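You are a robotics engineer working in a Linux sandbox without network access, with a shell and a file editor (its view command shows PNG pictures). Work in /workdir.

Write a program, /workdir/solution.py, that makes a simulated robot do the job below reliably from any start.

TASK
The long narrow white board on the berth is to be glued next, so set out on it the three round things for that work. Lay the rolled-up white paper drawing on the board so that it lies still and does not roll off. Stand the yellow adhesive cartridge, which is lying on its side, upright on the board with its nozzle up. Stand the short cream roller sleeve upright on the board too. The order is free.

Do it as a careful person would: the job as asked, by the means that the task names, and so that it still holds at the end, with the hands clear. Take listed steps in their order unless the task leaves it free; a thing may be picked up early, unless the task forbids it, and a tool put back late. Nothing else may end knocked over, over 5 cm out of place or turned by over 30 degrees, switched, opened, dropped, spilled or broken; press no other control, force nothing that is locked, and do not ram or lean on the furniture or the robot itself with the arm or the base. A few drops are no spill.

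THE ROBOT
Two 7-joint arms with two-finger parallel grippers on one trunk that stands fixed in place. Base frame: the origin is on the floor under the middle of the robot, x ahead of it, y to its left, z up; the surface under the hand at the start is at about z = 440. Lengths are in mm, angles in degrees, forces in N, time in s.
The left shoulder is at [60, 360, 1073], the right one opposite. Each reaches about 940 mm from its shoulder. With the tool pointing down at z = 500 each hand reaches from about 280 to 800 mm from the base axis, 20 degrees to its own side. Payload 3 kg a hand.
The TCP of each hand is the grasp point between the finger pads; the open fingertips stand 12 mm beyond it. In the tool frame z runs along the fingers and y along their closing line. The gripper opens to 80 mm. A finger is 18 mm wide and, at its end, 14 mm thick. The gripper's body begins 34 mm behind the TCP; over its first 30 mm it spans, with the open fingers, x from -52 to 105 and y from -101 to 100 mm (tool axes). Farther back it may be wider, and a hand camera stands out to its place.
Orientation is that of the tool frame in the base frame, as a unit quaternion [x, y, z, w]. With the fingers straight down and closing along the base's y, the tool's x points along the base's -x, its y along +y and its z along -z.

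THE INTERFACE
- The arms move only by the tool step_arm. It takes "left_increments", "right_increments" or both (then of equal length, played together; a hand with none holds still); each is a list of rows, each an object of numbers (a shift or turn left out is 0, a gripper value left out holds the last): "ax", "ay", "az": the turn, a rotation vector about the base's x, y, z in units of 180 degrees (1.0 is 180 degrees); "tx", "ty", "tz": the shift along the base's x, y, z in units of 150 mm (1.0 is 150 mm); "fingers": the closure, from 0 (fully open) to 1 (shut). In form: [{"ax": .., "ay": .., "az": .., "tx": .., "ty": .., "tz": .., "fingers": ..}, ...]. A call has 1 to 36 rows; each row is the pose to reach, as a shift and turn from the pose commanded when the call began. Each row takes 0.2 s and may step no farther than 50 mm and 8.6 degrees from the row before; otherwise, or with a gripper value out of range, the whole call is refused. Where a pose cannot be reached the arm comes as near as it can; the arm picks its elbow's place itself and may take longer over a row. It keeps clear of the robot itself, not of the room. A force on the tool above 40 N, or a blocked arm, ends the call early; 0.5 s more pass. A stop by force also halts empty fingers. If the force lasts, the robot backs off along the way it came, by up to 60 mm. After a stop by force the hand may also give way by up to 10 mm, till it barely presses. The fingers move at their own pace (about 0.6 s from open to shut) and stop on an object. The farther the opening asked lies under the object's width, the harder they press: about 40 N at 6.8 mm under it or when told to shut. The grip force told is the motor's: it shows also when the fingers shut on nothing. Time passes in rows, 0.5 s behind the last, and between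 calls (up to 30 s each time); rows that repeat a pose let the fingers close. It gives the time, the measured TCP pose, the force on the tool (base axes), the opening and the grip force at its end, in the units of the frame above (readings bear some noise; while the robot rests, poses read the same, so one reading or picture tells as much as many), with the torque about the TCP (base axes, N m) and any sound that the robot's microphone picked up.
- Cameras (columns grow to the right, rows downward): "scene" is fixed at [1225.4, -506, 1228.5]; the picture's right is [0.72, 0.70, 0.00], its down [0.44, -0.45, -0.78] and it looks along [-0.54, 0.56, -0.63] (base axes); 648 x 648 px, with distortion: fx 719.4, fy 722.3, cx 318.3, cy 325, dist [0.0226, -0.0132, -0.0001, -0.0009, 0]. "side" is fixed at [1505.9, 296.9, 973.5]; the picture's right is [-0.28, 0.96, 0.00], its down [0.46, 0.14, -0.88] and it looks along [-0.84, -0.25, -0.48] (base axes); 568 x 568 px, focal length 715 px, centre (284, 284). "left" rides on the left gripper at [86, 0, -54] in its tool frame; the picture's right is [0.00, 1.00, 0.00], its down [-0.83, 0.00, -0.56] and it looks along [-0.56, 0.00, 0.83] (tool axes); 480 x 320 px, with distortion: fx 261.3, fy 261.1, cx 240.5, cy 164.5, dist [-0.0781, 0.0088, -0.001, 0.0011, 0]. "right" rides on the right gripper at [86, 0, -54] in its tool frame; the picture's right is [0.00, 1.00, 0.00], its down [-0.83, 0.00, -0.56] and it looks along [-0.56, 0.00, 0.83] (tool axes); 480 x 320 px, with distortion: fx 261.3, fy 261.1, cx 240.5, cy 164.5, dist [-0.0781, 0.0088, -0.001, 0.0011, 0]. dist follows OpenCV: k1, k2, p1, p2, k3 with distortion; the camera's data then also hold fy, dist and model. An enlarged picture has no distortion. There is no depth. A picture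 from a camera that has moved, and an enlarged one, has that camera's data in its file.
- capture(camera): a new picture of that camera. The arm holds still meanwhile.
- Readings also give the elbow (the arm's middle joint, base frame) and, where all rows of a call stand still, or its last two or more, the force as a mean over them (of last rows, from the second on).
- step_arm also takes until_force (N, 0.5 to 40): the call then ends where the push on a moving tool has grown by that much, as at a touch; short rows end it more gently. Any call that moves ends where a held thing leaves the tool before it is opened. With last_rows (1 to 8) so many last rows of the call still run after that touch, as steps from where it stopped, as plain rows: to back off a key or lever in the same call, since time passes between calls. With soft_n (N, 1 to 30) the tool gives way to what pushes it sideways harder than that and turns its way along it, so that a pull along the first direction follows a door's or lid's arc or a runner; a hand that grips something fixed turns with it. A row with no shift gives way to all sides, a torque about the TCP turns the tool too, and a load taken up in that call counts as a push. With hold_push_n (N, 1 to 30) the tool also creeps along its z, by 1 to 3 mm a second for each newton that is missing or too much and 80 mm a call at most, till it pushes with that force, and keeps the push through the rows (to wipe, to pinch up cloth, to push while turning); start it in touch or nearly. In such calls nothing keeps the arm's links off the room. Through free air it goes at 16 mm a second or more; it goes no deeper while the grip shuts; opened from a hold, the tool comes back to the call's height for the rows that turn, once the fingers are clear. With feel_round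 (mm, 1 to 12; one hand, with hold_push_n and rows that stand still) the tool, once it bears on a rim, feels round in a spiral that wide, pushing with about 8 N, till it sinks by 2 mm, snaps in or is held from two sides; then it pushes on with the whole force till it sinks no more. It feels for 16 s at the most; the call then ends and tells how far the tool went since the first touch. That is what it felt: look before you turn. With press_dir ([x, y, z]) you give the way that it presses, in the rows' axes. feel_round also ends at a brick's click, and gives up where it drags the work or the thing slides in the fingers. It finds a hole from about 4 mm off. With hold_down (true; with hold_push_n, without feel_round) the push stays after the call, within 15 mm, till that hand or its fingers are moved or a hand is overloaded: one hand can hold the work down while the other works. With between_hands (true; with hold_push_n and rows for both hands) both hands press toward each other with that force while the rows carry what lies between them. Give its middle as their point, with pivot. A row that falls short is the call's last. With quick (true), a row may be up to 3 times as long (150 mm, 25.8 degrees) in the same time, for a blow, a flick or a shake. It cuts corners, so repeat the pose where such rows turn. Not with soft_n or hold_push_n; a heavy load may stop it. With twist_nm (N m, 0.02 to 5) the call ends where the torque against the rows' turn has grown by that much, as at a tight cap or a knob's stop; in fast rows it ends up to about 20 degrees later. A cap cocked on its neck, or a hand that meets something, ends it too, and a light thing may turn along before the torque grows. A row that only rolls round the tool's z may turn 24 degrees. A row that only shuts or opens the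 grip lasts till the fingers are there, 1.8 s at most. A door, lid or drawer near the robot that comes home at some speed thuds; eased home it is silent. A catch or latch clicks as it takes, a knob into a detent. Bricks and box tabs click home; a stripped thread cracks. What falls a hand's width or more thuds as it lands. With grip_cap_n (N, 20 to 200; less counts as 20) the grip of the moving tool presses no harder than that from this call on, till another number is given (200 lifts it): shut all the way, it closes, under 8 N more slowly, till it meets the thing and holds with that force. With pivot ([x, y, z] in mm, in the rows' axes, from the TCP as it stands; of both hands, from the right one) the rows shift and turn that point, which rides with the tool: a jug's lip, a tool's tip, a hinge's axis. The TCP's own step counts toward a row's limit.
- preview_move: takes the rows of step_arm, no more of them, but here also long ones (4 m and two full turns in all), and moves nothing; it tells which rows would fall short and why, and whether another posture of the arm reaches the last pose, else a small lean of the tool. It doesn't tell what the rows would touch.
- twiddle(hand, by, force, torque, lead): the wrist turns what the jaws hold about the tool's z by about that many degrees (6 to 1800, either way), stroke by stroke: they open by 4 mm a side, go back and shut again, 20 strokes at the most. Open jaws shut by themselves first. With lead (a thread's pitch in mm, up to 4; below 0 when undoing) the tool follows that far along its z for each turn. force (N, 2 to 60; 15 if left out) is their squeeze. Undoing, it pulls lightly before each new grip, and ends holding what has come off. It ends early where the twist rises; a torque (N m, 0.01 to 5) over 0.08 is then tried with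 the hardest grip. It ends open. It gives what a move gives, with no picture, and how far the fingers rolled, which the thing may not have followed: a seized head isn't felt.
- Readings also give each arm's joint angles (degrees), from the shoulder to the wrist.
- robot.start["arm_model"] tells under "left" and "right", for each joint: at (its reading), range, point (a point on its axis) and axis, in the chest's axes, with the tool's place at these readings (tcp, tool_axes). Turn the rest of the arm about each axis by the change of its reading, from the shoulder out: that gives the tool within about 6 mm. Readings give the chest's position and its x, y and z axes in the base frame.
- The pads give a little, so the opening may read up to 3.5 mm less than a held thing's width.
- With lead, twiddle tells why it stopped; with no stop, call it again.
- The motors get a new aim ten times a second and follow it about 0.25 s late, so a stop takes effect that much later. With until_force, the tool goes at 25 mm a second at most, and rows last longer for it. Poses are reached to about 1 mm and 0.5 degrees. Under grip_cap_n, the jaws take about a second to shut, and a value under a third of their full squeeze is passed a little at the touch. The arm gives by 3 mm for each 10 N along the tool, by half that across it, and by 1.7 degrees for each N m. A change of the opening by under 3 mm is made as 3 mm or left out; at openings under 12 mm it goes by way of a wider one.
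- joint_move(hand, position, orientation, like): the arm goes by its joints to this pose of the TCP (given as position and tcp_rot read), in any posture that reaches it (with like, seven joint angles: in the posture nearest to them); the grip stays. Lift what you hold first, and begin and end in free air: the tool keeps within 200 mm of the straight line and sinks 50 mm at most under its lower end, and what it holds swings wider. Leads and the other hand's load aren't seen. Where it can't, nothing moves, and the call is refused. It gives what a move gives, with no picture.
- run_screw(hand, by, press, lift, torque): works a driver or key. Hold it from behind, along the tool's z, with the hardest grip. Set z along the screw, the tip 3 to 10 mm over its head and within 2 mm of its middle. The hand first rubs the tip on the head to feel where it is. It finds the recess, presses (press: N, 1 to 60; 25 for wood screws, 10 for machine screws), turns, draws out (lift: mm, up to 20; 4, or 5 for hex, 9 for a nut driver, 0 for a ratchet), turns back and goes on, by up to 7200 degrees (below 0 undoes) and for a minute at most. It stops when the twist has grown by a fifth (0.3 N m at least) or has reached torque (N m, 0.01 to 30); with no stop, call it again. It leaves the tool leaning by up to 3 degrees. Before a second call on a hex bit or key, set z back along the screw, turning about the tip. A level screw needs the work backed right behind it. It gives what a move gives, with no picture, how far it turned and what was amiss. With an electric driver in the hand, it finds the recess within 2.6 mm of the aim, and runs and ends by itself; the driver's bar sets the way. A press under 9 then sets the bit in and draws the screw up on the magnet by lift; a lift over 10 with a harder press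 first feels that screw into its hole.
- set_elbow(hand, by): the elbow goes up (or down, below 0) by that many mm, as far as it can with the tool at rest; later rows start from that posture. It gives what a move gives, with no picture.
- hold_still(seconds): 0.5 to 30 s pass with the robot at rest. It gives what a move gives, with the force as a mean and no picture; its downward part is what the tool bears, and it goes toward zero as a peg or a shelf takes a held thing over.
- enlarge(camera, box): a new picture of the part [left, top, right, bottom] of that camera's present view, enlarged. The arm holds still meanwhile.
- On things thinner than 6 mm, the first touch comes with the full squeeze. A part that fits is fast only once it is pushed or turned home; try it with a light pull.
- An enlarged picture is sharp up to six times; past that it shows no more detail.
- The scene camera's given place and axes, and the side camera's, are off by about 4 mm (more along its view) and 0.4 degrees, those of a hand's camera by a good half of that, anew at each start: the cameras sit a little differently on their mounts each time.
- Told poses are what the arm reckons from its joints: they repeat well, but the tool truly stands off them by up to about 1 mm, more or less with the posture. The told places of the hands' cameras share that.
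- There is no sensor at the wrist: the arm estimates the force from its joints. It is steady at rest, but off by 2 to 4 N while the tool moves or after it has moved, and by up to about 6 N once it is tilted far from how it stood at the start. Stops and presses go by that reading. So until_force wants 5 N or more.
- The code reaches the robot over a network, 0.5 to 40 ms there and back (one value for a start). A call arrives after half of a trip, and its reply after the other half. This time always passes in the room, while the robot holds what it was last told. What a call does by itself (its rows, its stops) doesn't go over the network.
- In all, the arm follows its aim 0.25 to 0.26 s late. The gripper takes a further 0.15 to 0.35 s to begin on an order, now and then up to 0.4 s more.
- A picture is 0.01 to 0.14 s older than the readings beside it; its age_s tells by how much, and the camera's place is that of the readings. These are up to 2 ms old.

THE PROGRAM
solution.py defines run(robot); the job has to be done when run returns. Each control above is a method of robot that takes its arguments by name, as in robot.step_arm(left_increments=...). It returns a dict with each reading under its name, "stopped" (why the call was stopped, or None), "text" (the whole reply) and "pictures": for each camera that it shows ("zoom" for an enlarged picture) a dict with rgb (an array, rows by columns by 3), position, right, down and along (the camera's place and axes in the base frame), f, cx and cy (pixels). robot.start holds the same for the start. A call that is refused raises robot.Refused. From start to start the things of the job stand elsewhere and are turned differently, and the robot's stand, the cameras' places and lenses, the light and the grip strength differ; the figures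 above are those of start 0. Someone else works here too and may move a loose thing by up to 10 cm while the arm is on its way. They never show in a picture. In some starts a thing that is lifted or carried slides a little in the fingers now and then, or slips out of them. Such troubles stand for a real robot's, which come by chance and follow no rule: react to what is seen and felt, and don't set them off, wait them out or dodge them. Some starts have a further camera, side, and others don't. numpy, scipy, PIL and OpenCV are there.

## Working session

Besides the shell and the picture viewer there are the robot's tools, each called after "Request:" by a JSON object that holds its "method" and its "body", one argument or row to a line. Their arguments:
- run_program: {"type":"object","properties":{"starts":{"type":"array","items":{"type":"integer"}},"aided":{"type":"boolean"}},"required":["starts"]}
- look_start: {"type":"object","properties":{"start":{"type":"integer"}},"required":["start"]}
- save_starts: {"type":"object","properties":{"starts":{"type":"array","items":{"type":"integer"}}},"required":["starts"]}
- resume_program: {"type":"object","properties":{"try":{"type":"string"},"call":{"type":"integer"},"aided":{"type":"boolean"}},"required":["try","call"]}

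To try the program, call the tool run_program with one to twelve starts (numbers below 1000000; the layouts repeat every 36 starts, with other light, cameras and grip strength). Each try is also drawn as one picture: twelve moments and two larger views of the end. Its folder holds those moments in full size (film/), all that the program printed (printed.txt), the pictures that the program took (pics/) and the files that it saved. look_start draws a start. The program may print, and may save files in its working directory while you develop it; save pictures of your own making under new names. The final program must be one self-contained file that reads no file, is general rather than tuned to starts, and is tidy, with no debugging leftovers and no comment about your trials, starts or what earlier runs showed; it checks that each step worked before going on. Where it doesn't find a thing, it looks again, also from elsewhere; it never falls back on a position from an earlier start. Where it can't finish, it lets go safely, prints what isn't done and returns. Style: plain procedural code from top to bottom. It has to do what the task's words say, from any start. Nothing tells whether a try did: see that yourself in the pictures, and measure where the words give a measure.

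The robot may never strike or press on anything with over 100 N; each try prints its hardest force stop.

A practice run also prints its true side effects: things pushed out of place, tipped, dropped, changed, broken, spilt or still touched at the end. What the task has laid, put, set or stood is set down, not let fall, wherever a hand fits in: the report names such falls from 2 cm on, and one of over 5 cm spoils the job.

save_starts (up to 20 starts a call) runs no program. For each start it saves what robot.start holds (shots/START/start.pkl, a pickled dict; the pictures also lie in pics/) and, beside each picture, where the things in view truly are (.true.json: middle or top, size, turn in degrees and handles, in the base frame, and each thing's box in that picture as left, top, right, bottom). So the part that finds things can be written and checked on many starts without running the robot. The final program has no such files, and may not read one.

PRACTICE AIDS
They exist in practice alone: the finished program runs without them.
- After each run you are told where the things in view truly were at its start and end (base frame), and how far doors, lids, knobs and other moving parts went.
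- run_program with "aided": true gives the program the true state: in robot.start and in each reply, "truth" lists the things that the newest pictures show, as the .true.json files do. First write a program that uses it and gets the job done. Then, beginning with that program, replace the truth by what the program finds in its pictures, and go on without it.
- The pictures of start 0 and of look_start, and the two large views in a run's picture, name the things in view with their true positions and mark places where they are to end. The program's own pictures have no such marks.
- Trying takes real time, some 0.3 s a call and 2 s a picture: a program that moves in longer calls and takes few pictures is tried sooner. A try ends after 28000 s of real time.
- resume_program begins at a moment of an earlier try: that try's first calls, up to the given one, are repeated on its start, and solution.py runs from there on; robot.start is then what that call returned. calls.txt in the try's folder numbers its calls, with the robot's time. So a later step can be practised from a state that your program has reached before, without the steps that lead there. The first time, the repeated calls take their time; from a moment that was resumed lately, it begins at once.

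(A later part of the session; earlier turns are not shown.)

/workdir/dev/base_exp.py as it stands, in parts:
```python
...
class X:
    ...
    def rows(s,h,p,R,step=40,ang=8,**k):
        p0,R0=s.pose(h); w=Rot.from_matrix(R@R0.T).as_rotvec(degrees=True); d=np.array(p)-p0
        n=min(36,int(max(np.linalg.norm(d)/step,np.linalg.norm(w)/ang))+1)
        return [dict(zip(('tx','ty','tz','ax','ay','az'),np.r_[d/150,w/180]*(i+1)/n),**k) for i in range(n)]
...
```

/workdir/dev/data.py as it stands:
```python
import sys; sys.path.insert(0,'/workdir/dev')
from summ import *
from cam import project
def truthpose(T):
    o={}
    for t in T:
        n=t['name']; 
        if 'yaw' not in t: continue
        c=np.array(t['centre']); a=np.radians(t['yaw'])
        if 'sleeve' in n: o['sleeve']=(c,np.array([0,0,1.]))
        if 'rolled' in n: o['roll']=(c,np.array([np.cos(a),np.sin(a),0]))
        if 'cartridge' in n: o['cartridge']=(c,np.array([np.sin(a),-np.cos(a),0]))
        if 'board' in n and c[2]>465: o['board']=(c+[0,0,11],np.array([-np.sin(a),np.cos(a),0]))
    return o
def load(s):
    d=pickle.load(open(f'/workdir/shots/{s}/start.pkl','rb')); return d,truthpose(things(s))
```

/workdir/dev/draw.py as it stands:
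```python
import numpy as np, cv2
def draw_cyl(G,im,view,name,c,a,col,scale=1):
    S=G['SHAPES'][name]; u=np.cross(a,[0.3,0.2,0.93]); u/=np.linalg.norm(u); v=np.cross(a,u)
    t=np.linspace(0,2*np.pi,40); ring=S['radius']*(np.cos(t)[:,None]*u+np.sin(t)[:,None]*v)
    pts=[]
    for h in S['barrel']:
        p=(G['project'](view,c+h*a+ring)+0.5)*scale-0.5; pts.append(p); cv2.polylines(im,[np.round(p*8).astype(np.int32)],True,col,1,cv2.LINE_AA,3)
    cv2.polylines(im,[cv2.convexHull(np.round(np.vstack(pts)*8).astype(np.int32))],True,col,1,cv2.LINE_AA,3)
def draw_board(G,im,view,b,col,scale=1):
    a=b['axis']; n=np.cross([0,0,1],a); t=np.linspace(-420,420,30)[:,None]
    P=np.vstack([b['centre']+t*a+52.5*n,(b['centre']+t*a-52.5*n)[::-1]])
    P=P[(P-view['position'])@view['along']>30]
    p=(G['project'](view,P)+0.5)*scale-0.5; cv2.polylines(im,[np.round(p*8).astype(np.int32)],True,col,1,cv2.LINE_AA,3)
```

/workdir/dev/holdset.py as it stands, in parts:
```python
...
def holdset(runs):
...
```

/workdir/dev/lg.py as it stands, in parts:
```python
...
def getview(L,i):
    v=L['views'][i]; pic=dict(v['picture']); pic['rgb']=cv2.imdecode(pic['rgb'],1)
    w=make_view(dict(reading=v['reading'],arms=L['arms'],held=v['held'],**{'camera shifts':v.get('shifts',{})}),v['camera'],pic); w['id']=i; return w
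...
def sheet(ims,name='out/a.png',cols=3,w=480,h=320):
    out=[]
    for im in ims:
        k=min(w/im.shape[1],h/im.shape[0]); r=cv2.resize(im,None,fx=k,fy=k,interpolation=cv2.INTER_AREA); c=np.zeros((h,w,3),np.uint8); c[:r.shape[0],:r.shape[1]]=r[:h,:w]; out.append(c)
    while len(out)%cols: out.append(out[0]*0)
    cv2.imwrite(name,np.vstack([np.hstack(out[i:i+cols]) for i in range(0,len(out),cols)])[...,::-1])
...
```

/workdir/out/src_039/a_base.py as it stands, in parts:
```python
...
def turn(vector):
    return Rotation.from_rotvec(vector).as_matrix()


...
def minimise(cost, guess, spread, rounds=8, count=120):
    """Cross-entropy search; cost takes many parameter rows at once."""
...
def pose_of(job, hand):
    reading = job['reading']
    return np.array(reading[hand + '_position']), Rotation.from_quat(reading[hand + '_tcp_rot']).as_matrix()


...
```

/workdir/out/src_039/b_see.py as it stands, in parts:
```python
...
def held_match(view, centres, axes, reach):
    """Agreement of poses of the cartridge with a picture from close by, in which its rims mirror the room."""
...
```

View /workdir/out/a.png

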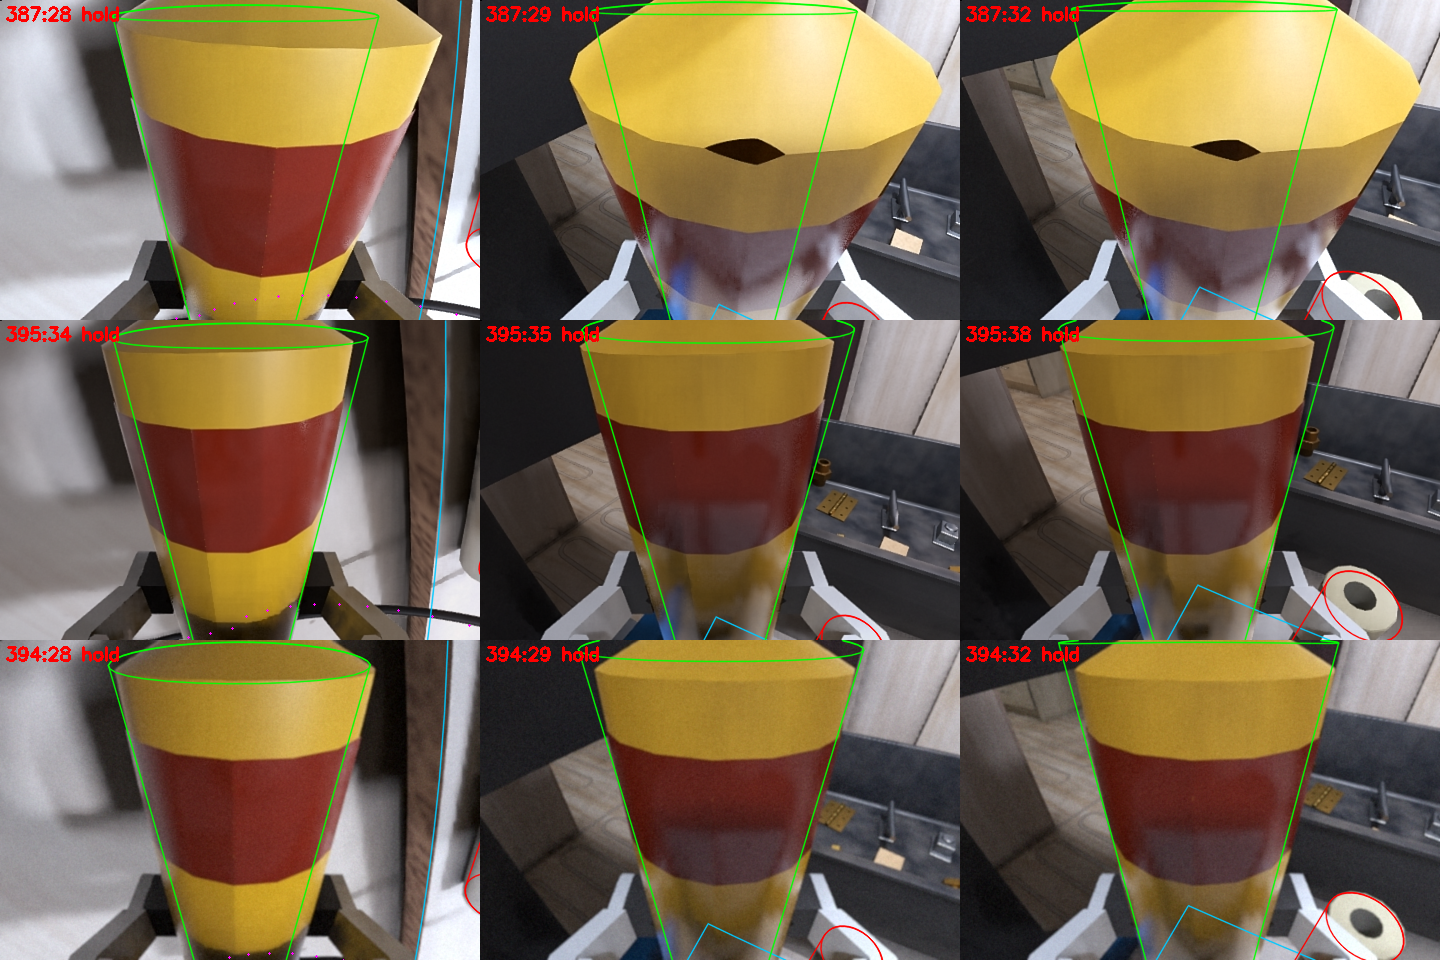

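```bash
cd /workdir && grep -n "grasps cartridge" -A45 runs/039_start387/printed.txt | cut -c1-230 | head -80
```

```text
68:[118|456] grasps cartridge [('r', 1.55, [-15, 0, 2], [0.1, 0.2, -1.0], [-0.9, 0.3, -0.0]), ('r', 1.82, [15, 0, 2], [0.1, 0.2, -1.0], [0.9, -0.3, 0.0])]
69-[118|458]  route r [463, -93, 596] cost 0.17 top 635
70-[129|473]  send r 20 [463, -92, 596] z [0.1, 0.2, -1.0] e1 q [23, 58, 13, 126, 25, -13, 24] w 68.6 g 0 F [0, 1, -1] 
71-[129|475] locate cartridge [26] cartridge_ [488, -76, 466] ax[-0.95, 0.31, -0.02] m0.87 
72-[131|479]  send r 6 [469, -81, 526] z [0.1, 0.2, -1.0] e1 q [24, 70, 11, 114, 22, -12, 23] w 68.6 g 0 F [-1, 0, -1] 
73-[131|480] locate cartridge [27] cartridge_ [489, -76, 464] ax[-0.95, 0.31, -0.0] m0.84 
74-[134|486]  send r 13 [474, -71, 466] z [0.1, 0.2, -1.0] e0 q [26, 81, 11, 102, 21, -10, 24] w 68.6 g 0 F [0, 0, 0] 
75-[136|492]  send r 3 [474, -71, 466] z [0.1, 0.2, -1.0] e0 q [26, 81, 11, 102, 21, -10, 24] w 47.7 g 21 F [1, 0, -1] 
76-[138|499]  send r 6 [474, -71, 506] z [0.1, 0.2, -1.0] e0 q [25, 74, 11, 108, 22, -10, 24] w 47.7 g 21 F [0, 2, -6] 
77-[138|500] hold [28] m0.18 [-15.0, 0.0, 2.0] ang 90.0
78-[138|500] placings [(0.9, -386, [-0.5, 0.9, 0.0], [0.0, -0.0, 1.0]), (2.85, -386, [0.0, 1.0, 0.0], [0.0, -0.0, 1.0])]
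79-[138|502]  route r [265, 53, 655] cost 0.41 top 668
80-[144|517]  send r 20 [265, 53, 656] z [-0.5, 0.9, -0.0] e1 q [-13, 83, 39, 119, 58, 47, 6] w 47.5 g 21 F [-2, 5, -5] 
81-[144|519] hold [29] m0.01 [-15.0, 0.0, 2.0] ang 90.0
82-[146|528]  send r 4 [264, 52, 628] z [-0.5, 0.9, 0.0] e2 q [-11, 87, 37, 115, 56, 49, 6] w 47.5 g 21 F [-1, 7, -5] 
83-[148|532]  send r 11 [265, 53, 621] z [-0.5, 0.9, 0.0] e20 q [-10, 88, 37, 113, 56, 49, 6] w 47.5 g 21 F [-1, 6, -4] stopped in row 5 (right hand): the force on the tool changed by as much as was asked; the 
84-[149|534]  send r 8 [265, 53, 621] z [-0.5, 0.9, 0.0] e20 q [-10, 88, 37, 113, 56, 49, 6] w 47.5 g 21 F [-1, 5, -5] stopped in row 2 (right hand): the force on the tool changed by as much as was asked; the 
85-[149|535] hold [32] m0.00 [-15.0, 0.0, 2.0] ang 90.0
86-[150|539]  send r 3 [265, 53, 621] z [-0.5, 0.9, 0.0] e0 q [-10, 88, 37, 113, 56, 49, 6] w 51.7 g 0 F [-1, 5, 0] 
87-[152|541]  send r 3 [265, 53, 621] z [-0.5, 0.9, 0.0] e0 q [-10, 88, 37, 113, 56, 49, 6] w 68.6 g 0 F [-1, 6, -1] 
88-[154|545]  send r 6 [300, -8, 621] z [-0.5, 0.9, 0.0] e0 q [-15, 83, 32, 114, 51, 56, 8] w 68.6 g 0 F [-2, 6, -2] 
89-[156|560] locate roll [33, 34, 35, 36] roll_ [446, 53, 500] ax[1.0, 0.06, -0.0] m0.61 
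90-[156|561] locate sleeve [33, 34, 35, 36] sleeve^ [332, 100, 534] ax[0.0, 0.0, 1.0] m0.71 
91-[156|562] locate cartridge [33, 34, 35, 36] cartridge^ [256, 76, 600] ax[0.0, 0.0, 1.0] m0.78 
92-[156|565]  route r [420, -140, 950] cost 0.32 top 950
93-[166|578]  send r 17 [421, -140, 950] z [-0.2, 0.0, -1.0] e1 q [1, -6, 29, 142, 11, 54, 22] w 68.6 g 0 F [0, 4, -2] 
94-[169|593] locate roll [37, 38, 39, 40] roll_ [444, 56, 505] ax[1.0, 0.03, -0.05] m0.60 
95-[169|594] locate sleeve [37, 38, 39, 40] sleeve^ [327, 105, 534] ax[0.0, 0.0, 1.0] m0.72 
96-[169|595] locate cartridge [37, 38, 39, 40] cartridge^ [255, 78, 600] ax[0.0, 0.0, 1.0] m0.71 
97-All three are set out.
98-                                                                                                                                                                                                                                   
```

```bash
cd /workdir && cat dev/t_hold2.py; cat dev/holdset.py; cat dev/t_skew.py; grep -h " hold " runs/03[3-9]_start*/printed.txt | awk '{print $4}' | sort | uniq -c | awk '{printf "%s:%s ",$2,$1}'
```

```text
import sys; sys.path.insert(0,'/workdir/dev')
import lg
from lg import *
from holdset import holdset, RUNS
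def agree(view, centres, axes, reach):
    shape=SHAPES['cartridge']; radius=shape['radius']-RIN
    height = dot(view['position'] - centres, axes)[:, None]
    beside = view['position'] - centres - height * axes
    facing, axis = unit(beside)[:, None], axes[:, None]
    sideways = np.cross(axis, facing)
    graze = np.arccos(np.minimum(radius / np.linalg.norm(beside, axis=1, keepdims=True), 0.99))
    def skin(along, angle):
        along, angle = np.broadcast_arrays(along, angle)
        return centres[:, None] + along[..., None] * axis + radius * (np.cos(angle)[..., None] * facing + np.sin(angle)[..., None] * sideways)
    st=np.tile(np.linspace(-10,100,30),2); sg=np.repeat([-1,1],30)
    inner,outer,seen=across_edge(view,skin(st,graze*sg),axis,centres,reach)
    step=np.sqrt(((inner[0]-outer[0])/0.15)**2+((inner[1]-outer[1])/0.15)**2+((inner[2]-outer[2])/0.3)**2)
    e=step**2/(1+step**2)*(1-np.maximum(is_yellow(outer),is_red(outer)))
    tot=0.6*(e*seen).sum(1)/(seen.sum(1)+4)
    around = graze * np.linspace(-0.6,0.6,8)
    steps = 2*reach*np.tile([0.5, 1.0, 0.35, 0.75],2)
    a,b=sample(view, skin(59.5 + steps, around)), sample(view, skin(59.5 - steps, around))
    tot+=0.4*(ramp((a[0]-a[1])-(b[0]-b[1]),0.1,0.5)*a[3]*b[3]).mean(1)
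    return tot
def fit(view,hold,place,frame,start=np.zeros(4)):
    def holds(rows):
        swung = turn(rows[:, :1] * [0, 1, 0]); axes = swung @ hold['axis']
        return swung @ hold['centre'] + rows[:, 1:2] * axes + rows[:, 2:3] * np.cross([0, 1, 0], axes), axes
    def ag(rows,reach):
        c,a=holds(rows); c=c+rows[:,3:]*[0,1,0]
        return agree(view,place+c@frame.T,a@frame.T,reach)
    row=np.zeros(4)
    for fine, spread in ((5.0, [0.2, 12, 4, 1.5]), (2.5, [0.06, 4, 3, 1.5]), (1.0, [0.03, 2, 1.5, 0.7])):
        row, _ = minimise(lambda rows: np.abs(rows) @ [0.2, 0.002, 0.006, 0.004] - ag(rows, fine), row, spread)
    c,a=holds(row[None]); return c[0],a[0],ag(row[None],1.0)[0],row
RIN=float(sys.argv[1]) if len(sys.argv)>1 else 0.3
ims=[];last=None
for r,L,e,i,n in holdset(RUNS):
    v=getview(L,i); p,F=pose_of(dict(reading=L['views'][i]['reading']),e['hand'])
    if n==0:
        h0=dict(centre=np.array([0,0,2.]),axis=np.array([1.,0,0])); print(); print(r[4:].ljust(9),'nom %.0f'%np.degrees(np.arctan2(*L['views'][i]['held']['axis'][::2])),end=' ')
    res=[]
    for sw in (0,0.25,-0.25):
        R=turn(np.array([0,sw,0])); c,a,m,row=fit(v,dict(centre=R@h0['centre'],axis=R@h0['axis']),p,F); res.append((c,a,m,row))
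    c,a,m,row=res[0]
    print('| m%.2f [%3.0f %3.0f]'%(m,c[0],c[2]),'/'.join('%.0f'%np.degrees(np.arctan2(x[1][0],x[1][2])) for x in res),end=' ')
    if n==1:
        im=v['rgb'].copy(); draw.draw_cyl(vars(lg),im,v,'cartridge',p+F@(c+row[3]*np.array([0,1,0])),F@a,(0,255,0)); ims.append(im[:,60:420])
sheet(ims,cols=6,w=252,h=224)
import sys; sys.path.insert(0,'/workdir/dev')
import lg
from lg import *
def holdset(runs):
    out=[]
    for r in runs:
        L=getrun(r); n=0
        for e in L['events']:
            if e['kind']!='hold' or e['held']['name']!='cartridge': continue
            i=[j for j in e['views'] if L['views'][j]['camera'] in HANDS][0]
            out.append((r,L,e,i,n)); n+=1
    return out
RUNS='011_start0 011_start13 011_start17 016_start40 016_start45 016_start53 016_start54 017_start87 017_start92 021_start80 022_start108 022_start112 022_start116 022_start121 022_start123 022_start131'.split()
if __name__=='__main__':
    ims=[]
    for r,L,e,i,n in holdset(RUNS):
        if n>1: continue
        v=getview(L,i); im=v['rgb'][:,60:420].copy()
        cv2.putText(im,f"{L['s']}:{i}",(3,22),0,0.8,(0,255,0),2); ims.append(im)
    sheet(ims,cols=8,w=216,h=192)
import sys; sys.path.insert(0,'/workdir/dev')
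from lg import *
ims=[]
for s in map(int,sys.argv[1:]):
    d,T=load(s); job=dict(reading=d,arms={h:read_arm(d,h) for h in HANDS},held=None,**{'camera shifts':{}})
    c,a=T['roll']; print(s,np.round(c),np.round(np.degrees(np.arctan2(a[1],a[0]))))
    for cam in('scene','right'):
        v=make_view(job,cam,d['pictures'][cam]); u=project(v,c[None])[0]; r=int(170/pixel_size(v,c))
        im=cv2.getRectSubPix(v['rgb'],(2*r,2*r),(float(u[0]),float(u[1]))); im=cv2.resize(im,(330,330),interpolation=cv2.INTER_CUBIC); cv2.putText(im,f'{s}',(3,15),0,0.6,(255,0,0),2); ims.append(im)
sheet(ims,cols=4,w=330,h=330)
m0.00:1 m0.01:1 m0.15:1 m0.18:1 m0.23:1 m0.24:1 m0.25:1 m0.26:1 m0.27:1 m0.29:1 m0.30:1 m0.31:1 m0.32:1 m0.33:1 m0.35:1 m0.36:2 m0.38:2 m0.39:1 m0.40:2 m0.42:1 m0.44:2 m0.45:1 m0.46:1 m0.47:6 m0.48:2 m0.49:2 m0.50:5 m0.51:1 m0.52:2 m0.53:4 m0.54:2 m0.55:2 m0.56:3 m0.57:3 m0.58:2 m0.59:2 m0.60:3 m0.61:1 m0.62:2 m0.64:4 m0.65:3 m0.66:1 m0.67:3 m0.68:1 m0.69:5 m0.71:1 m0.72:1 m0.74:1 m0.75:1 m0.77:1 m0.78:1 m0.79:1 m0.80:2 m0.84:1 m0.85:2 m0.87:1 m0.88:3 
```

```bash
cd /workdir && for f in runs/03[3-9]_start*/printed.txt; do echo -n "$(basename $(dirname $f)) "; grep -B3 -m1 " hold " $f | grep -o "w [0-9.]* g [0-9]*" | tail -1 | tr '\n' ' '; grep " hold " $f | awk '{printf "%s %s%s%s %s | ", $4,$5,$6,$7,$9}'; echo; done
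```

```text
033_start184 w 47.2 g 42 m0.65 [-21.9,0.0,2.8] 93.3 | m0.69 [-22.6,0.0,2.3] 93.5 | m0.47 [-22.7,0.0,3.4] 95.2 | 
033_start188 w 46.5 g 42 m0.69 [-14.5,0.0,2.8] 90.3 | m0.68 [-14.8,0.0,2.6] 91.4 | m0.67 [-14.9,0.0,2.5] 91.3 | 
033_start203 w 46.2 g 43 m0.36 [-13.3,0.0,2.2] 90.7 | m0.27 [-13.7,0.0,2.4] 90.4 | m0.35 [-13.6,0.0,3.1] 90.9 | 
033_start216 w 47.1 g 44 m0.69 [-19.5,0.0,5.9] 89.7 | m0.36 [-14.9,0.0,6.8] 93.2 | m0.47 [-14.2,0.0,7.0] 93.9 | 
033_start233 w 47.4 g 43 m0.74 [-14.4,0.0,3.3] 90.4 | m0.80 [-13.9,0.0,3.7] 90.4 | m0.78 [-14.0,0.0,2.9] 89.5 | 
033_start267 w 46.2 g 29 m0.54 [-15.7,0.0,5.2] 95.1 | m0.50 [-15.7,0.0,5.2] 95.1 | m0.48 [-15.7,0.0,5.2] 95.1 | 
034_start145 w 47.3 g 29 m0.59 [6.0,0.0,1.9] 90.8 | m0.66 [5.7,0.0,1.9] 90.9 | m0.72 [4.5,0.0,1.8] 91.1 | 
034_start147 w 46.2 g 40 m0.62 [5.3,0.0,2.8] 89.5 | m0.54 [5.3,0.0,2.9] 88.9 | m0.85 [1.4,0.0,3.0] 89.6 | 
034_start149 w 47.6 g 20 m0.64 [-13.4,0.0,6.6] 94.4 | m0.58 [-11.0,0.0,-0.1] 91.3 | m0.33 [-11.5,0.0,-0.7] 90.7 | 
034_start151 w 47.2 g 35 m0.69 [-14.7,0.0,4.1] 90.3 | m0.80 [-14.6,0.0,2.3] 89.9 | m0.85 [-15.0,0.0,2.2] 89.5 | 
034_start154 w 47.4 g 29 m0.60 [-5.8,0.0,3.5] 89.6 | m0.49 [-11.4,0.0,3.6] 91.9 | m0.55 [-11.1,0.0,4.7] 92.8 | 
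034_start163 w 47.2 g 41 m0.57 [-13.5,0.0,2.7] 92.6 | m0.71 [-20.1,0.0,3.5] 93.5 | m0.65 [-19.7,0.0,3.9] 93.7 | 
035_start362 w 47.3 g 43 m0.56 [-17.9,0.0,6.8] 92.3 | m0.53 [-14.1,0.0,6.1] 93.3 | m0.57 [-13.8,0.0,9.1] 96.0 | 
035_start366 w 47.2 g 42 m0.40 [-5.1,0.0,3.5] 90.7 | m0.26 [-13.8,0.0,3.7] 91.2 | m0.25 [-16.5,0.0,5.6] 92.2 | 
035_start371 w 47.3 g 44 m0.55 [-3.3,0.0,2.0] 90.3 | m0.40 [-3.5,0.0,1.5] 89.6 | m0.46 [-4.4,0.0,1.6] 89.5 | 
035_start372 w 47.3 g 42 m0.77 [6.1,0.0,1.0] 90.3 | m0.50 [5.8,0.0,0.6] 90.6 | m0.79 [5.7,0.0,0.7] 90.4 | 
035_start374 w 47.2 g 34 m0.57 [-4.1,0.0,1.1] 90.1 | m0.44 [-4.5,0.0,0.8] 89.7 | m0.47 [-4.4,0.0,0.8] 89.2 | 
035_start376 w 47.3 g 33 m0.64 [-16.5,0.0,4.6] 93.1 | m0.53 [-11.7,0.0,2.0] 93.8 | m0.56 [-11.9,0.0,0.9] 92.8 | 
035_start378 w 47.3 g 32 m0.53 [-14.9,0.0,3.6] 91.5 | m0.52 [-16.8,0.0,3.3] 91.5 | m0.45 [-16.9,0.0,2.2] 91.2 | 
035_start380 w 46.8 g 26 m0.49 [-25.0,0.0,2.0] 90.0 | m0.67 [-23.8,0.0,2.2] 92.9 | m0.67 [-24.0,0.0,1.4] 92.2 | 
035_start381 w 47.3 g 37 m0.50 [-15.9,0.0,8.1] 94.0 | m0.24 [-15.9,0.0,8.1] 94.0 | m0.15 [-14.9,0.0,2.0] 94.1 | 
035_start382 w 47.7 g 24 m0.75 [6.0,0.0,0.8] 91.6 | m0.88 [3.9,0.0,0.8] 91.5 | m0.88 [3.7,0.0,0.5] 91.5 | 
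035_start384 w 47.3 g 36 m0.84 [6.5,0.0,1.9] 91.0 | m0.87 [6.3,0.0,1.1] 91.0 | m0.88 [6.2,0.0,1.2] 90.2 | 
036_start380 
037_start380 
038_start378 
039_start380 w 46.3 g 26 m0.52 [-18.7,0.0,5.1] 90.5 | m0.60 [-15.0,0.0,1.6] 90.8 | m0.64 [-18.1,0.0,1.1] 90.5 | 
039_start385 w 47.3 g 19 m0.60 [-15.3,0.0,3.9] 90.2 | m0.69 [-13.0,0.0,2.4] 91.5 | m0.65 [-13.2,0.0,2.6] 91.4 | 
039_start386 w 47.0 g 28 m0.50 [-13.7,0.0,3.3] 94.2 | m0.31 [-14.4,0.0,0.7] 93.5 | m0.23 [-14.7,0.0,0.3] 93.4 | 
039_start387 w 47.7 g 21 m0.18 [-15.0,0.0,2.0] 90.0 | m0.01 [-15.0,0.0,2.0] 90.0 | m0.00 [-15.0,0.0,2.0] 90.0 | 
039_start389 w 46.2 g 34 m0.44 [-18.6,0.0,6.5] 89.8 | m0.30 [-15.4,0.0,4.1] 90.8 | m0.29 [-15.1,0.0,3.6] 90.4 | 
039_start390 w 47.5 g 24 m0.62 [-17.0,0.0,5.4] 89.0 | m0.39 [-17.6,0.0,5.9] 90.5 | m0.42 [-17.7,0.0,5.9] 90.2 | 
039_start391 w 47.3 g 40 m0.51 [4.9,0.0,2.0] 90.1 | m0.64 [3.5,0.0,2.0] 89.9 | m0.50 [3.3,0.0,2.1] 89.9 | 
039_start392 w 47.5 g 24 m0.56 [-14.7,0.0,4.0] 90.3 | m0.38 [-15.6,0.0,3.8] 90.2 | m0.38 [-15.4,0.0,3.9] 90.2 | 
039_start393 w 47.5 g 29 m0.48 [-16.9,0.0,5.7] 89.8 | m0.58 [-14.7,0.0,3.7] 90.1 | m0.59 [-14.9,0.0,3.6] 90.0 | 
039_start394 w 47.4 g 24 m0.53 [-16.2,0.0,8.8] 93.6 | m0.61 [-13.5,0.0,5.6] 93.9 | m0.47 [-13.9,0.0,1.1] 90.0 | 
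039_start395 w 46.8 g 35 m0.47 [-16.1,0.0,6.9] 91.6 | m0.32 [-13.8,0.0,8.0] 94.4 | m0.47 [-13.8,0.0,7.6] 94.3 | 
```

```bash
cd /workdir && cat > dev/t_hold3.py <<'EOF'
import sys; sys.path.insert(0,'/workdir/dev')
import lg
from lg import *
from holdset import holdset
def fit(view,hold,place,frame,starts=((0,0),),pen=[0.2, 0.002, 0.006, 0.004,0.3],sk=1.0):
    def holds(rows):
        swung = turn(rows[:, :1] * [0, 1, 0]); axes = swung @ hold['axis']
        side=np.cross([0,1,0],axes)
        c=swung @ hold['centre'] + rows[:, 1:2] * axes + rows[:, 2:3] * side
        lean=turn(rows[:,4:5]*side)
        return np.einsum('nij,nj->ni',lean,c)+rows[:,3:4]*[0,1,0], np.einsum('nij,nj->ni',lean,axes)
    def ag(rows,reach):
        c,a=holds(rows)
        return held_match(view,place+c@frame.T,a@frame.T,reach)
    best=None
    for s0 in starts:
        row=np.array([s0[0],s0[1],0,0,0.])
        for fine, spread in ((5.0, [0.2, 12, 4, 1.5,0.05*sk]), (2.5, [0.06, 4, 3, 1.5,0.03*sk]), (1.0, [0.03, 2, 1.5, 0.7,0.012*sk])):
            row, val = minimise(lambda rows: np.abs(rows) @ pen - ag(rows, fine), row, spread)
        if best is None or val<best[0]: best=val,row
    row=best[1]
    c,a=holds(row[None]); return c[0],a[0],ag(row[None],1.0)[0],row
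if __name__=='__main__':
    ims=[]
    for r,L,e,i,n in holdset(sys.argv[1:]):
        v=getview(L,i); p,F=pose_of(dict(reading=L['views'][i]['reading']),e['hand'])
        if n==0: h0=L['views'][i]['held']; print(); print(r[4:].ljust(9),np.round(h0['centre']),end=' ')
        c,a,m,row=fit(v,h0,p,F,((0,0),(0.25,0),(-0.25,0),(0,20),(0,-20)))
        print('| m%.2f [%3.0f %2.0f %3.0f] %3.0f sk %4.1f'%(m,*c,np.degrees(np.arctan2(a[0],a[2])),np.degrees(np.arcsin(a[1]))),end=' ')
        im=v['rgb'].copy(); draw.draw_cyl(vars(lg),im,v,'cartridge',p+F@c,F@a,(0,255,0)); ims.append(im)
    sheet(ims[:12],cols=3)
EOF
time python3 dev/t_hold3.py 039_start387 039_start395 039_start394 035_start381
```

```text
start387  [-15.   0.   2.] | m0.66 [-16  5   4]  97 sk -0.5 | m0.49 [-18  2   3] 101 sk  0.9 | m0.48 [-18  2   2] 101 sk  1.1 
start395  [-15.   0.   2.] | m0.80 [-15  1   3]  90 sk -2.1 | m0.82 [-15 -1   2]  90 sk -0.8 | m0.84 [-14  0   1]  89 sk -1.0 
start394  [-15.   0.   2.] | m0.76 [-13 -1   2]  90 sk  1.5 | m0.82 [-15 -1   2]  90 sk  1.0 | m0.81 [-15 -1  -0]  89 sk  1.3 
start381  [-15.   0.   2.] | m0.75 [-15  1   3]  91 sk -2.2 | m0.69 [-16 -2   1]  93 sk -0.5 | m0.69 [-15 -0   0]  92 sk -2.0 
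real	0m5.136s
user	0m5.218s
sys	0m0.100s
```

View /workdir/out/a.png

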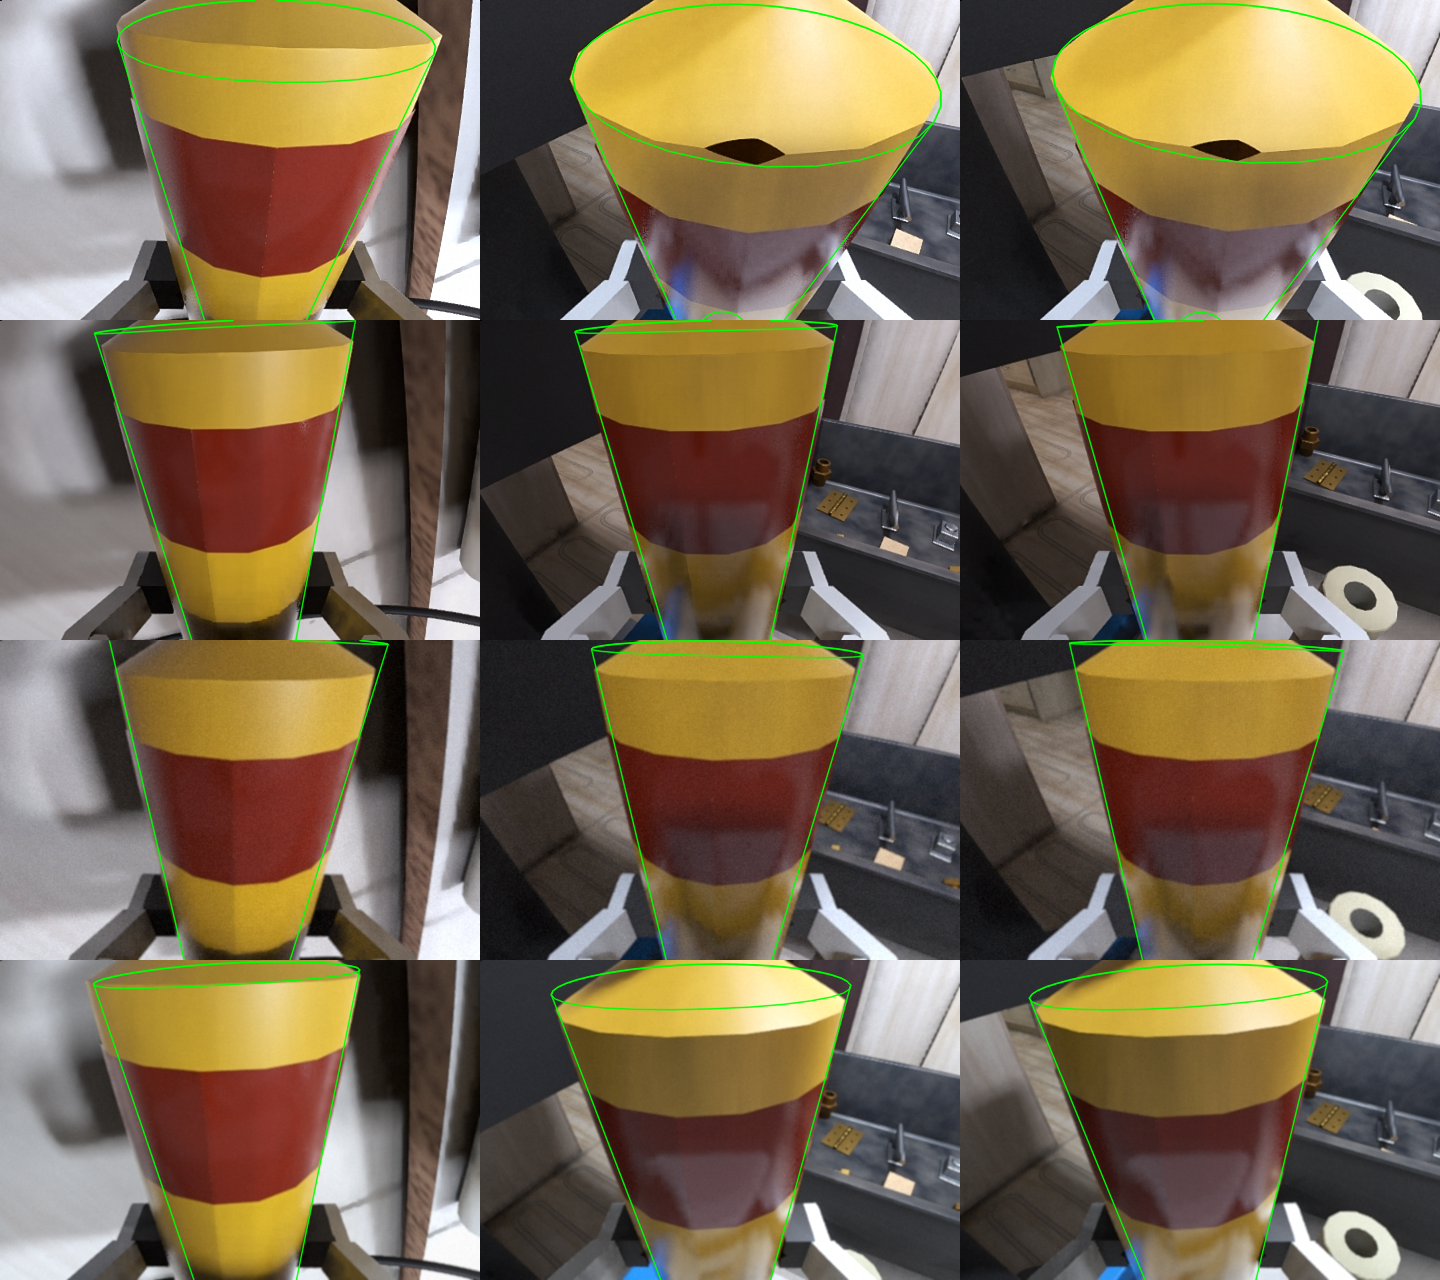

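```bash
cd /workdir && time python3 dev/t_hold3.py $(ls runs | grep -E '^03[2-59]_|^02[5-9]_|^03[01]_' | while read r; do [ -f runs/$r/log.pkl ] && echo $r; done) 2>&1 | cut -c1-200
```

```text
start110  [3. 0. 2.] | m0.83 [  1  1   3]  89 sk  0.1 | m0.82 [  3  1   3]  90 sk  0.2 | m0.88 [  3  1   2]  90 sk -0.3 | m0.85 [  2  1   2]  90 sk  0.2 
start113  [3. 0. 2.] | m0.85 [  2 -3   2]  89 sk  0.1 | m0.89 [  2 -1   2]  90 sk -1.3 | m0.89 [  2 -1   2]  90 sk -1.1 
start117  [3. 0. 2.] | m0.85 [  4  2   0]  91 sk  0.1 | m0.90 [ -3  3   3]  89 sk -0.5 | m0.90 [ -3  3   3]  89 sk -0.6 
start120  [10.  0.  2.] | m0.85 [ 11 -1   2]  90 sk  0.1 | m0.89 [ 11  1   2]  90 sk -0.2 | m0.89 [ 11  0   2]  90 sk -0.1 
start125  [3. 0. 2.] | m0.83 [  2  1   2]  90 sk  0.5 | m0.87 [  2  2   3]  90 sk -0.4 | m0.85 [  2  2   2]  90 sk -0.4 
start126  [3. 0. 2.] | m0.84 [  3 -0   2]  91 sk  0.0 | m0.87 [ -1 -1   1]  91 sk -0.3 | m0.88 [ -2 -1   1]  91 sk -0.3 
start127  [-5.  0.  2.] | m0.86 [ -4  0   2]  91 sk  1.4 | m0.87 [ -4  2   0]  90 sk -0.1 | m0.85 [ -4  2   1]  90 sk -0.1 
start128  [-5.  0.  2.] | m0.83 [ -4  0   2]  90 sk  0.1 | m0.88 [ -5  0   1]  90 sk -0.8 | m0.88 [ -5  0   1]  91 sk -0.8 
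start130  [3. 0. 2.] | m0.81 [  3  2   3]  89 sk  0.1 | m0.89 [  2  2   2]  90 sk -0.3 | m0.87 [  1  2   2]  89 sk -0.3 
start137  [3. 0. 2.] | m0.83 [  2 -0   2]  90 sk  0.4 | m0.90 [  4 -0  -1]  91 sk -0.2 | m0.90 [  5 -0  -1]  91 sk  0.0 
start144  [3. 0. 2.] | m0.85 [  3 -0   2]  90 sk  0.0 | m0.88 [  3  0   2]  89 sk -0.2 | m0.87 [  4  0   2]  89 sk -0.0 
start159  [3. 0. 2.] | m0.83 [  1 -0   2]  89 sk -0.2 | m0.90 [  3 -2   0]  90 sk -0.1 | m0.90 [  3 -1   0]  90 sk -0.1 
start161  [-15.   0.   2.] | m0.80 [-17  0   3]  89 sk -2.1 | m0.81 [-15  1   2]  89 sk -2.2 | m0.83 [-15  1   3]  90 sk -2.2 
start162  [-15.   0.   2.] | m0.78 [-18  1   2]  84 sk  1.3 | m0.77 [-27  2   9]  90 sk  0.2 | m0.78 [-27  2   9]  90 sk  0.2 
start164  [-15.   0.   2.] | m0.82 [-15 -0   2]  90 sk  0.2 | m0.89 [-15  0   2]  90 sk -0.1 | m0.89 [-15  0   2]  90 sk -0.2 
start180  [-15.   0.   2.] | m0.66 [-14  2   2]  93 sk -0.9 | m0.67 [-12 -1  -1]  92 sk  0.3 | m0.67 [-13  3  -0]  93 sk -2.0 
start195  [-15.   0.   2.] | m0.81 [-18 -1   4]  88 sk  0.1 | m0.84 [-19 -0   5]  90 sk -0.2 | m0.83 [-19 -0   6]  90 sk  0.1 
start148  [-15.   0.   2.] | m0.76 [-17 -2   7]  92 sk -1.1 | m0.78 [-15 -3   2]  90 sk -1.4 | m0.82 [-14 -4   2]  90 sk -0.1 
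start152  [-15.   0.   2.] | m0.67 [-15 -1   2]  90 sk  2.6 | m0.73 [-17  5   2]  91 sk -1.3 | m0.75 [-14  1   1]  91 sk  1.2 
start153  [-5.  0.  2.] | m0.83 [ -2 -0  -1]  90 sk  1.0 | m0.70 [ -6  2   1]  97 sk -1.0 | m0.70 [ -6  2   1]  96 sk -0.3 
start167  [-15.   0.   2.] | m0.76 [-15 -0   4]  90 sk  0.1 | m0.75 [-16  1   1]  88 sk -0.3 | m0.77 [-17 -1   2]  88 sk  1.0 
start197  [-15.   0.   2.] | m0.81 [-13 -1   2]  91 sk  0.6 | m0.86 [-15  0   2]  90 sk -0.2 | m0.86 [-14 -0   1]  89 sk  0.1 
start209  [-15.   0.   2.] | m0.71 [-16 -2   2]  90 sk  2.0 | m0.73 [-17  1   2]  92 sk  0.0 | m0.74 [-16  2   1]  91 sk -0.1 
start231  [-15.   0.   2.] | m0.84 [-14 -0   2]  89 sk -0.2 | m0.81 [-15  0   2]  90 sk -0.3 | m0.83 [-15  0   2]  89 sk -0.8 
start184  [-25.   0.   2.] | m0.68 [-21  0   3]  94 sk  0.2 | m0.72 [-23 -0   1]  93 sk  0.3 | m0.68 [-23  1   4]  95 sk  0.1 
start188  [-15.   0.   2.] | m0.77 [-14 -0   2]  90 sk -0.4 | m0.73 [-16  0   2]  91 sk -0.3 | m0.71 [-15 -0   2]  90 sk -0.0 
start203  [-15.   0.   2.] | m0.72 [-13 -0   2]  90 sk  1.9 | m0.78 [-13  0   1]  90 sk  1.4 | m0.82 [-13  1   1]  89 sk  0.4 
start216  [-15.   0.   2.] | m0.74 [-14  0   3]  91 sk -1.4 | m0.80 [-14  0   2]  89 sk -1.5 | m0.81 [-15 -0   2]  90 sk -0.8 
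start233  [-15.   0.   2.] | m0.80 [-15  0   3]  90 sk  0.2 | m0.83 [-14 -0   2]  89 sk  0.4 | m0.83 [-14  1   2]  89 sk -0.2 
start267  [-15.   0.   2.] | m0.70 [-16 -1   7]  96 sk  0.9 | m0.71 [-14  2   1]  93 sk -1.4 | m0.67 [-13  2   3]  95 sk -1.0 
start145  [5. 0. 2.] | m0.84 [  6  1   1]  90 sk -0.0 | m0.88 [  5  1   1]  90 sk  0.0 | m0.85 [  4  1   1]  90 sk -0.1 
start147  [5. 0. 2.] | m0.87 [  6  1   3]  89 sk  0.2 | m0.88 [  5  2   2]  88 sk -0.1 | m0.87 [  1  1   3]  90 sk -0.7 
start149  [-15.   0.   2.] | m0.76 [-14 -1   2]  91 sk  1.5 | m0.77 [-12  1  -1]  90 sk  0.1 | m0.79 [-12  1  -1]  91 sk  0.5 
start151  [-15.   0.   2.] | m0.82 [-15 -1   3]  90 sk  0.3 | m0.86 [-15 -0   2]  89 sk -0.1 | m0.87 [-15 -0   2]  89 sk -0.0 
start154  [-5.  0.  2.] | m0.84 [ -6  1   3]  90 sk  0.2 | m0.88 [-12  2   2]  91 sk -0.4 | m0.88 [-11  1   1]  90 sk  0.3 
start163  [-15.   0.   2.] | m0.68 [-14 -1   3]  92 sk  1.2 | m0.72 [-20 -0   3]  93 sk  0.4 | m0.70 [-20 -0   3]  93 sk  0.3 
start362  [-15.   0.   2.] | m0.73 [-16 -1   2]  90 sk  1.9 | m0.82 [-15  1   2]  90 sk  0.3 | m0.80 [-14  1   2]  90 sk  0.6 
start366  [-5.  0.  2.] | m0.84 [ -5 -2   3]  90 sk -1.5 | m0.74 [-13  1   3]  91 sk -3.5 | m0.74 [-17  1   2]  90 sk -2.7 
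start371  [-5.  0.  2.] | m0.87 [ -3 -2   2]  90 sk  0.1 | m0.88 [ -4 -2   2]  90 sk -0.5 | m0.86 [ -4 -2   2]  90 sk -0.1 
start372  [5. 0. 2.] | m0.86 [  7 -1  -0]  90 sk -0.4 | m0.89 [  6 -0   1]  91 sk -0.9 | m0.88 [  5 -0   1]  91 sk -0.4 
start374  [-5.  0.  2.] | m0.85 [ -4 -1   1]  90 sk  0.0 | m0.87 [ -5 -1   1]  90 sk -0.4 | m0.87 [ -4 -1   2]  90 sk -0.4 
start376  [-15.   0.   2.] | m0.68 [-17 -0   2]  91 sk  0.6 | m0.71 [-13 -1  -1]  91 sk -0.2 | m0.73 [-13 -1  -1]  91 sk -0.2 
start378  [-15.   0.   2.] | m0.69 [-15  1   2]  90 sk -1.5 | m0.74 [-17  0   2]  91 sk -0.8 | m0.74 [-17  0   3]  91 sk -1.3 
start380  [-25.   0.   2.] | m0.67 [-22 -1   2]  92 sk  1.2 | m0.69 [-24 -0   2]  92 sk  0.4 | m0.68 [-24 -0   2]  93 sk  0.4 
start381  [-15.   0.   2.] | m0.75 [-15  1   3]  91 sk -2.2 | m0.69 [-16 -2   1]  93 sk -0.5 | m0.69 [-15 -0   0]  92 sk -2.0 
start382  [5. 0. 2.] | m0.86 [  6 -0   0]  91 sk -0.7 | m0.89 [  4  0   0]  91 sk -0.1 | m0.88 [  4  0   0]  91 sk -0.1 
start384  [5. 0. 2.] | m0.87 [  7  0   2]  91 sk -0.3 | m0.89 [  6  0   1]  91 sk -0.2 | m0.89 [  6  0   1]  90 sk  0.1 
start380  [-15.   0.   2.] | m0.73 [-15 -2   2]  90 sk  2.2 | m0.76 [-14  0   2]  91 sk  0.4 | m0.73 [-18  0   1]  91 sk  0.2 
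start385  [-15.   0.   2.] | m0.70 [-15  0   3]  90 sk  0.3 | m0.85 [-13 -0   1]  90 sk -0.5 | m0.84 [-13  0   1]  90 sk -0.9 
start386  [-15.   0.   2.] | m0.67 [-14  0   2]  93 sk  0.7 | m0.70 [-14  2   0]  93 sk -0.5 | m0.72 [-15  2  -1]  92 sk -0.1 
start387  [-15.   0.   2.] | m0.66 [-16  5   4]  97 sk -0.5 | m0.49 [-18  2   3] 101 sk  0.9 | m0.48 [-18  2   2] 101 sk  1.1 
start389  [-15.   0.   2.] | m0.78 [-17 -1   6]  90 sk -0.9 | m0.81 [-15 -0   1]  89 sk -1.7 | m0.81 [-15 -0   1]  89 sk -1.3 
start390  [-15.   0.   2.] | m0.81 [-17 -1   6]  89 sk  0.2 | m0.87 [-18 -1   5]  90 sk -0.1 | m0.83 [-18  0   3]  88 sk -1.4 
start391  [5. 0. 2.] | m0.84 [  5  1   2]  90 sk  0.2 | m0.87 [  3  1   2]  90 sk -0.0 | m0.87 [  3  2   2]  90 sk -0.3 
start392  [-15.   0.   2.] | m0.79 [-16 -2   4]  90 sk  0.3 | m0.85 [-15 -1   3]  90 sk -0.5 | m0.85 [-15 -1   3]  89 sk -0.4 
start393  [-15.   0.   2.] | m0.80 [-17 -1   5]  89 sk  0.0 | m0.87 [-15 -1   3]  90 sk -0.2 | m0.86 [-15 -1   3]  90 sk -0.4 
start394  [-15.   0.   2.] | m0.76 [-13 -1   2]  90 sk  1.5 | m0.82 [-15 -1   2]  90 sk  1.0 | m0.81 [-15 -1  -0]  89 sk  1.3 
start395  [-15.   0.   2.] | m0.80 [-15  1   3]  90 sk -2.1 | m0.82 [-15 -1   2]  90 sk -0.8 | m0.84 [-14  0   1]  89 sk -1.0 
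real	1m38.383s
user	1m33.997s
sys	0m1.843s
```

```bash
cd /workdir && cat dev/t_cross.py && python3 dev/t_cross.py 2>&1 | tail -40
```

```text
import sys,re; sys.path.insert(0,'/workdir/dev')
from lg import *
ims=[]
for f in sorted(glob.glob('/workdir/runs/03[1-59]_start*/printed.txt'))+sorted(glob.glob('/workdir/runs/0[4-9]?_start*/printed.txt')):
    T=open(f).read()
    if 'shed True' not in T or len(sys.argv)>1 and not any(a in f for a in sys.argv[1:]): continue
    run=f.split('/')[-2]; rest=T[T.index('shed True'):]
    m=re.search(r'locate roll \[(\d+)',rest); i=int(m.group(1))
    zs=re.findall(r'send \w \d+ \[\d+, -?\d+, (\d+)\].*stopped',rest[:m.start()]); sp=re.search(r'placings \[\([\d.]+, (-?\d+)',rest)
    L=getrun(run); e=[e for e in L['events'] if i in e['views']][0]; v=getview(L,i); b=e['board']
    line=cord_map(v)[1]; P=cast(v,np.argwhere(line)[:,::-1],BOARD_Z) if line.any() else np.zeros((0,3))
    al,ac=on_board(b,P); s=(ac>-75)&(ac<-45)&(al>-260)&(al<50)
    c=e['cord']; a0,c0=on_board(b,c); k=np.argmin(np.abs(c0+52))
    print(run,'spot',sp and sp.group(1),'stop z',zs,'cord at edge',np.round(np.median(al[s])) if s.any() else None,s.sum(),'was',round(a0[k]),round(c[k,2]))
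    ims.append(overlay(L,i,e))
sheet(ims,cols=5,w=288,h=192)
031_start161 spot -186 stop z ['502'] cord at edge -89.0 257 was -58 511
031_start162 spot -186 stop z ['497'] cord at edge -63.0 184 was -52 531
031_start164 spot -186 stop z ['502'] cord at edge -25.0 231 was -44 545
031_start180 spot -186 stop z ['503'] cord at edge 31.0 179 was -50 549
031_start195 spot -186 stop z ['503'] cord at edge -130.0 173 was -54 532
032_start148 spot -216 stop z ['502'] cord at edge -191.0 1 was -66 510
032_start152 spot -216 stop z ['500'] cord at edge 16.0 70 was -57 546
032_start167 spot -106 stop z [] cord at edge -90.0 66 was -61 551
032_start197 spot -216 stop z ['509', '506', '505'] cord at edge -114.0 154 was -62 526
032_start209 spot -206 stop z ['499'] cord at edge -112.0 162 was -45 538
032_start231 spot -216 stop z ['498'] cord at edge -109.0 334 was -52 537
033_start184 spot -226 stop z ['505', '505'] cord at edge None 0 was -66 532
033_start188 spot -226 stop z ['510', '509'] cord at edge 36.0 111 was -66 535
033_start203 spot -216 stop z ['501'] cord at edge 15.0 97 was -55 553
033_start216 spot -216 stop z ['499'] cord at edge -119.0 370 was -57 532
033_start233 spot -216 stop z ['513', '513'] cord at edge -127.0 148 was -57 497
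033_start267 spot -206 stop z ['506', '502'] cord at edge -109.0 101 was -53 542
034_start149 spot -216 stop z ['502'] cord at edge None 0 was -55 542
034_start151 spot -226 stop z ['505', '505'] cord at edge -32.0 212 was -69 513
035_start362 spot -216 stop z ['502'] cord at edge 12.0 141 was -60 526
035_start378 spot -216 stop z ['503'] cord at edge -81.0 165 was -67 516
035_start380 spot -216 stop z ['500'] cord at edge -151.0 197 was -52 540
039_start380 spot -216 stop z ['509', '508'] cord at edge -178.0 180 was -52 543
039_start389 spot -216 stop z ['500'] cord at edge -95.0 309 was -50 537
```

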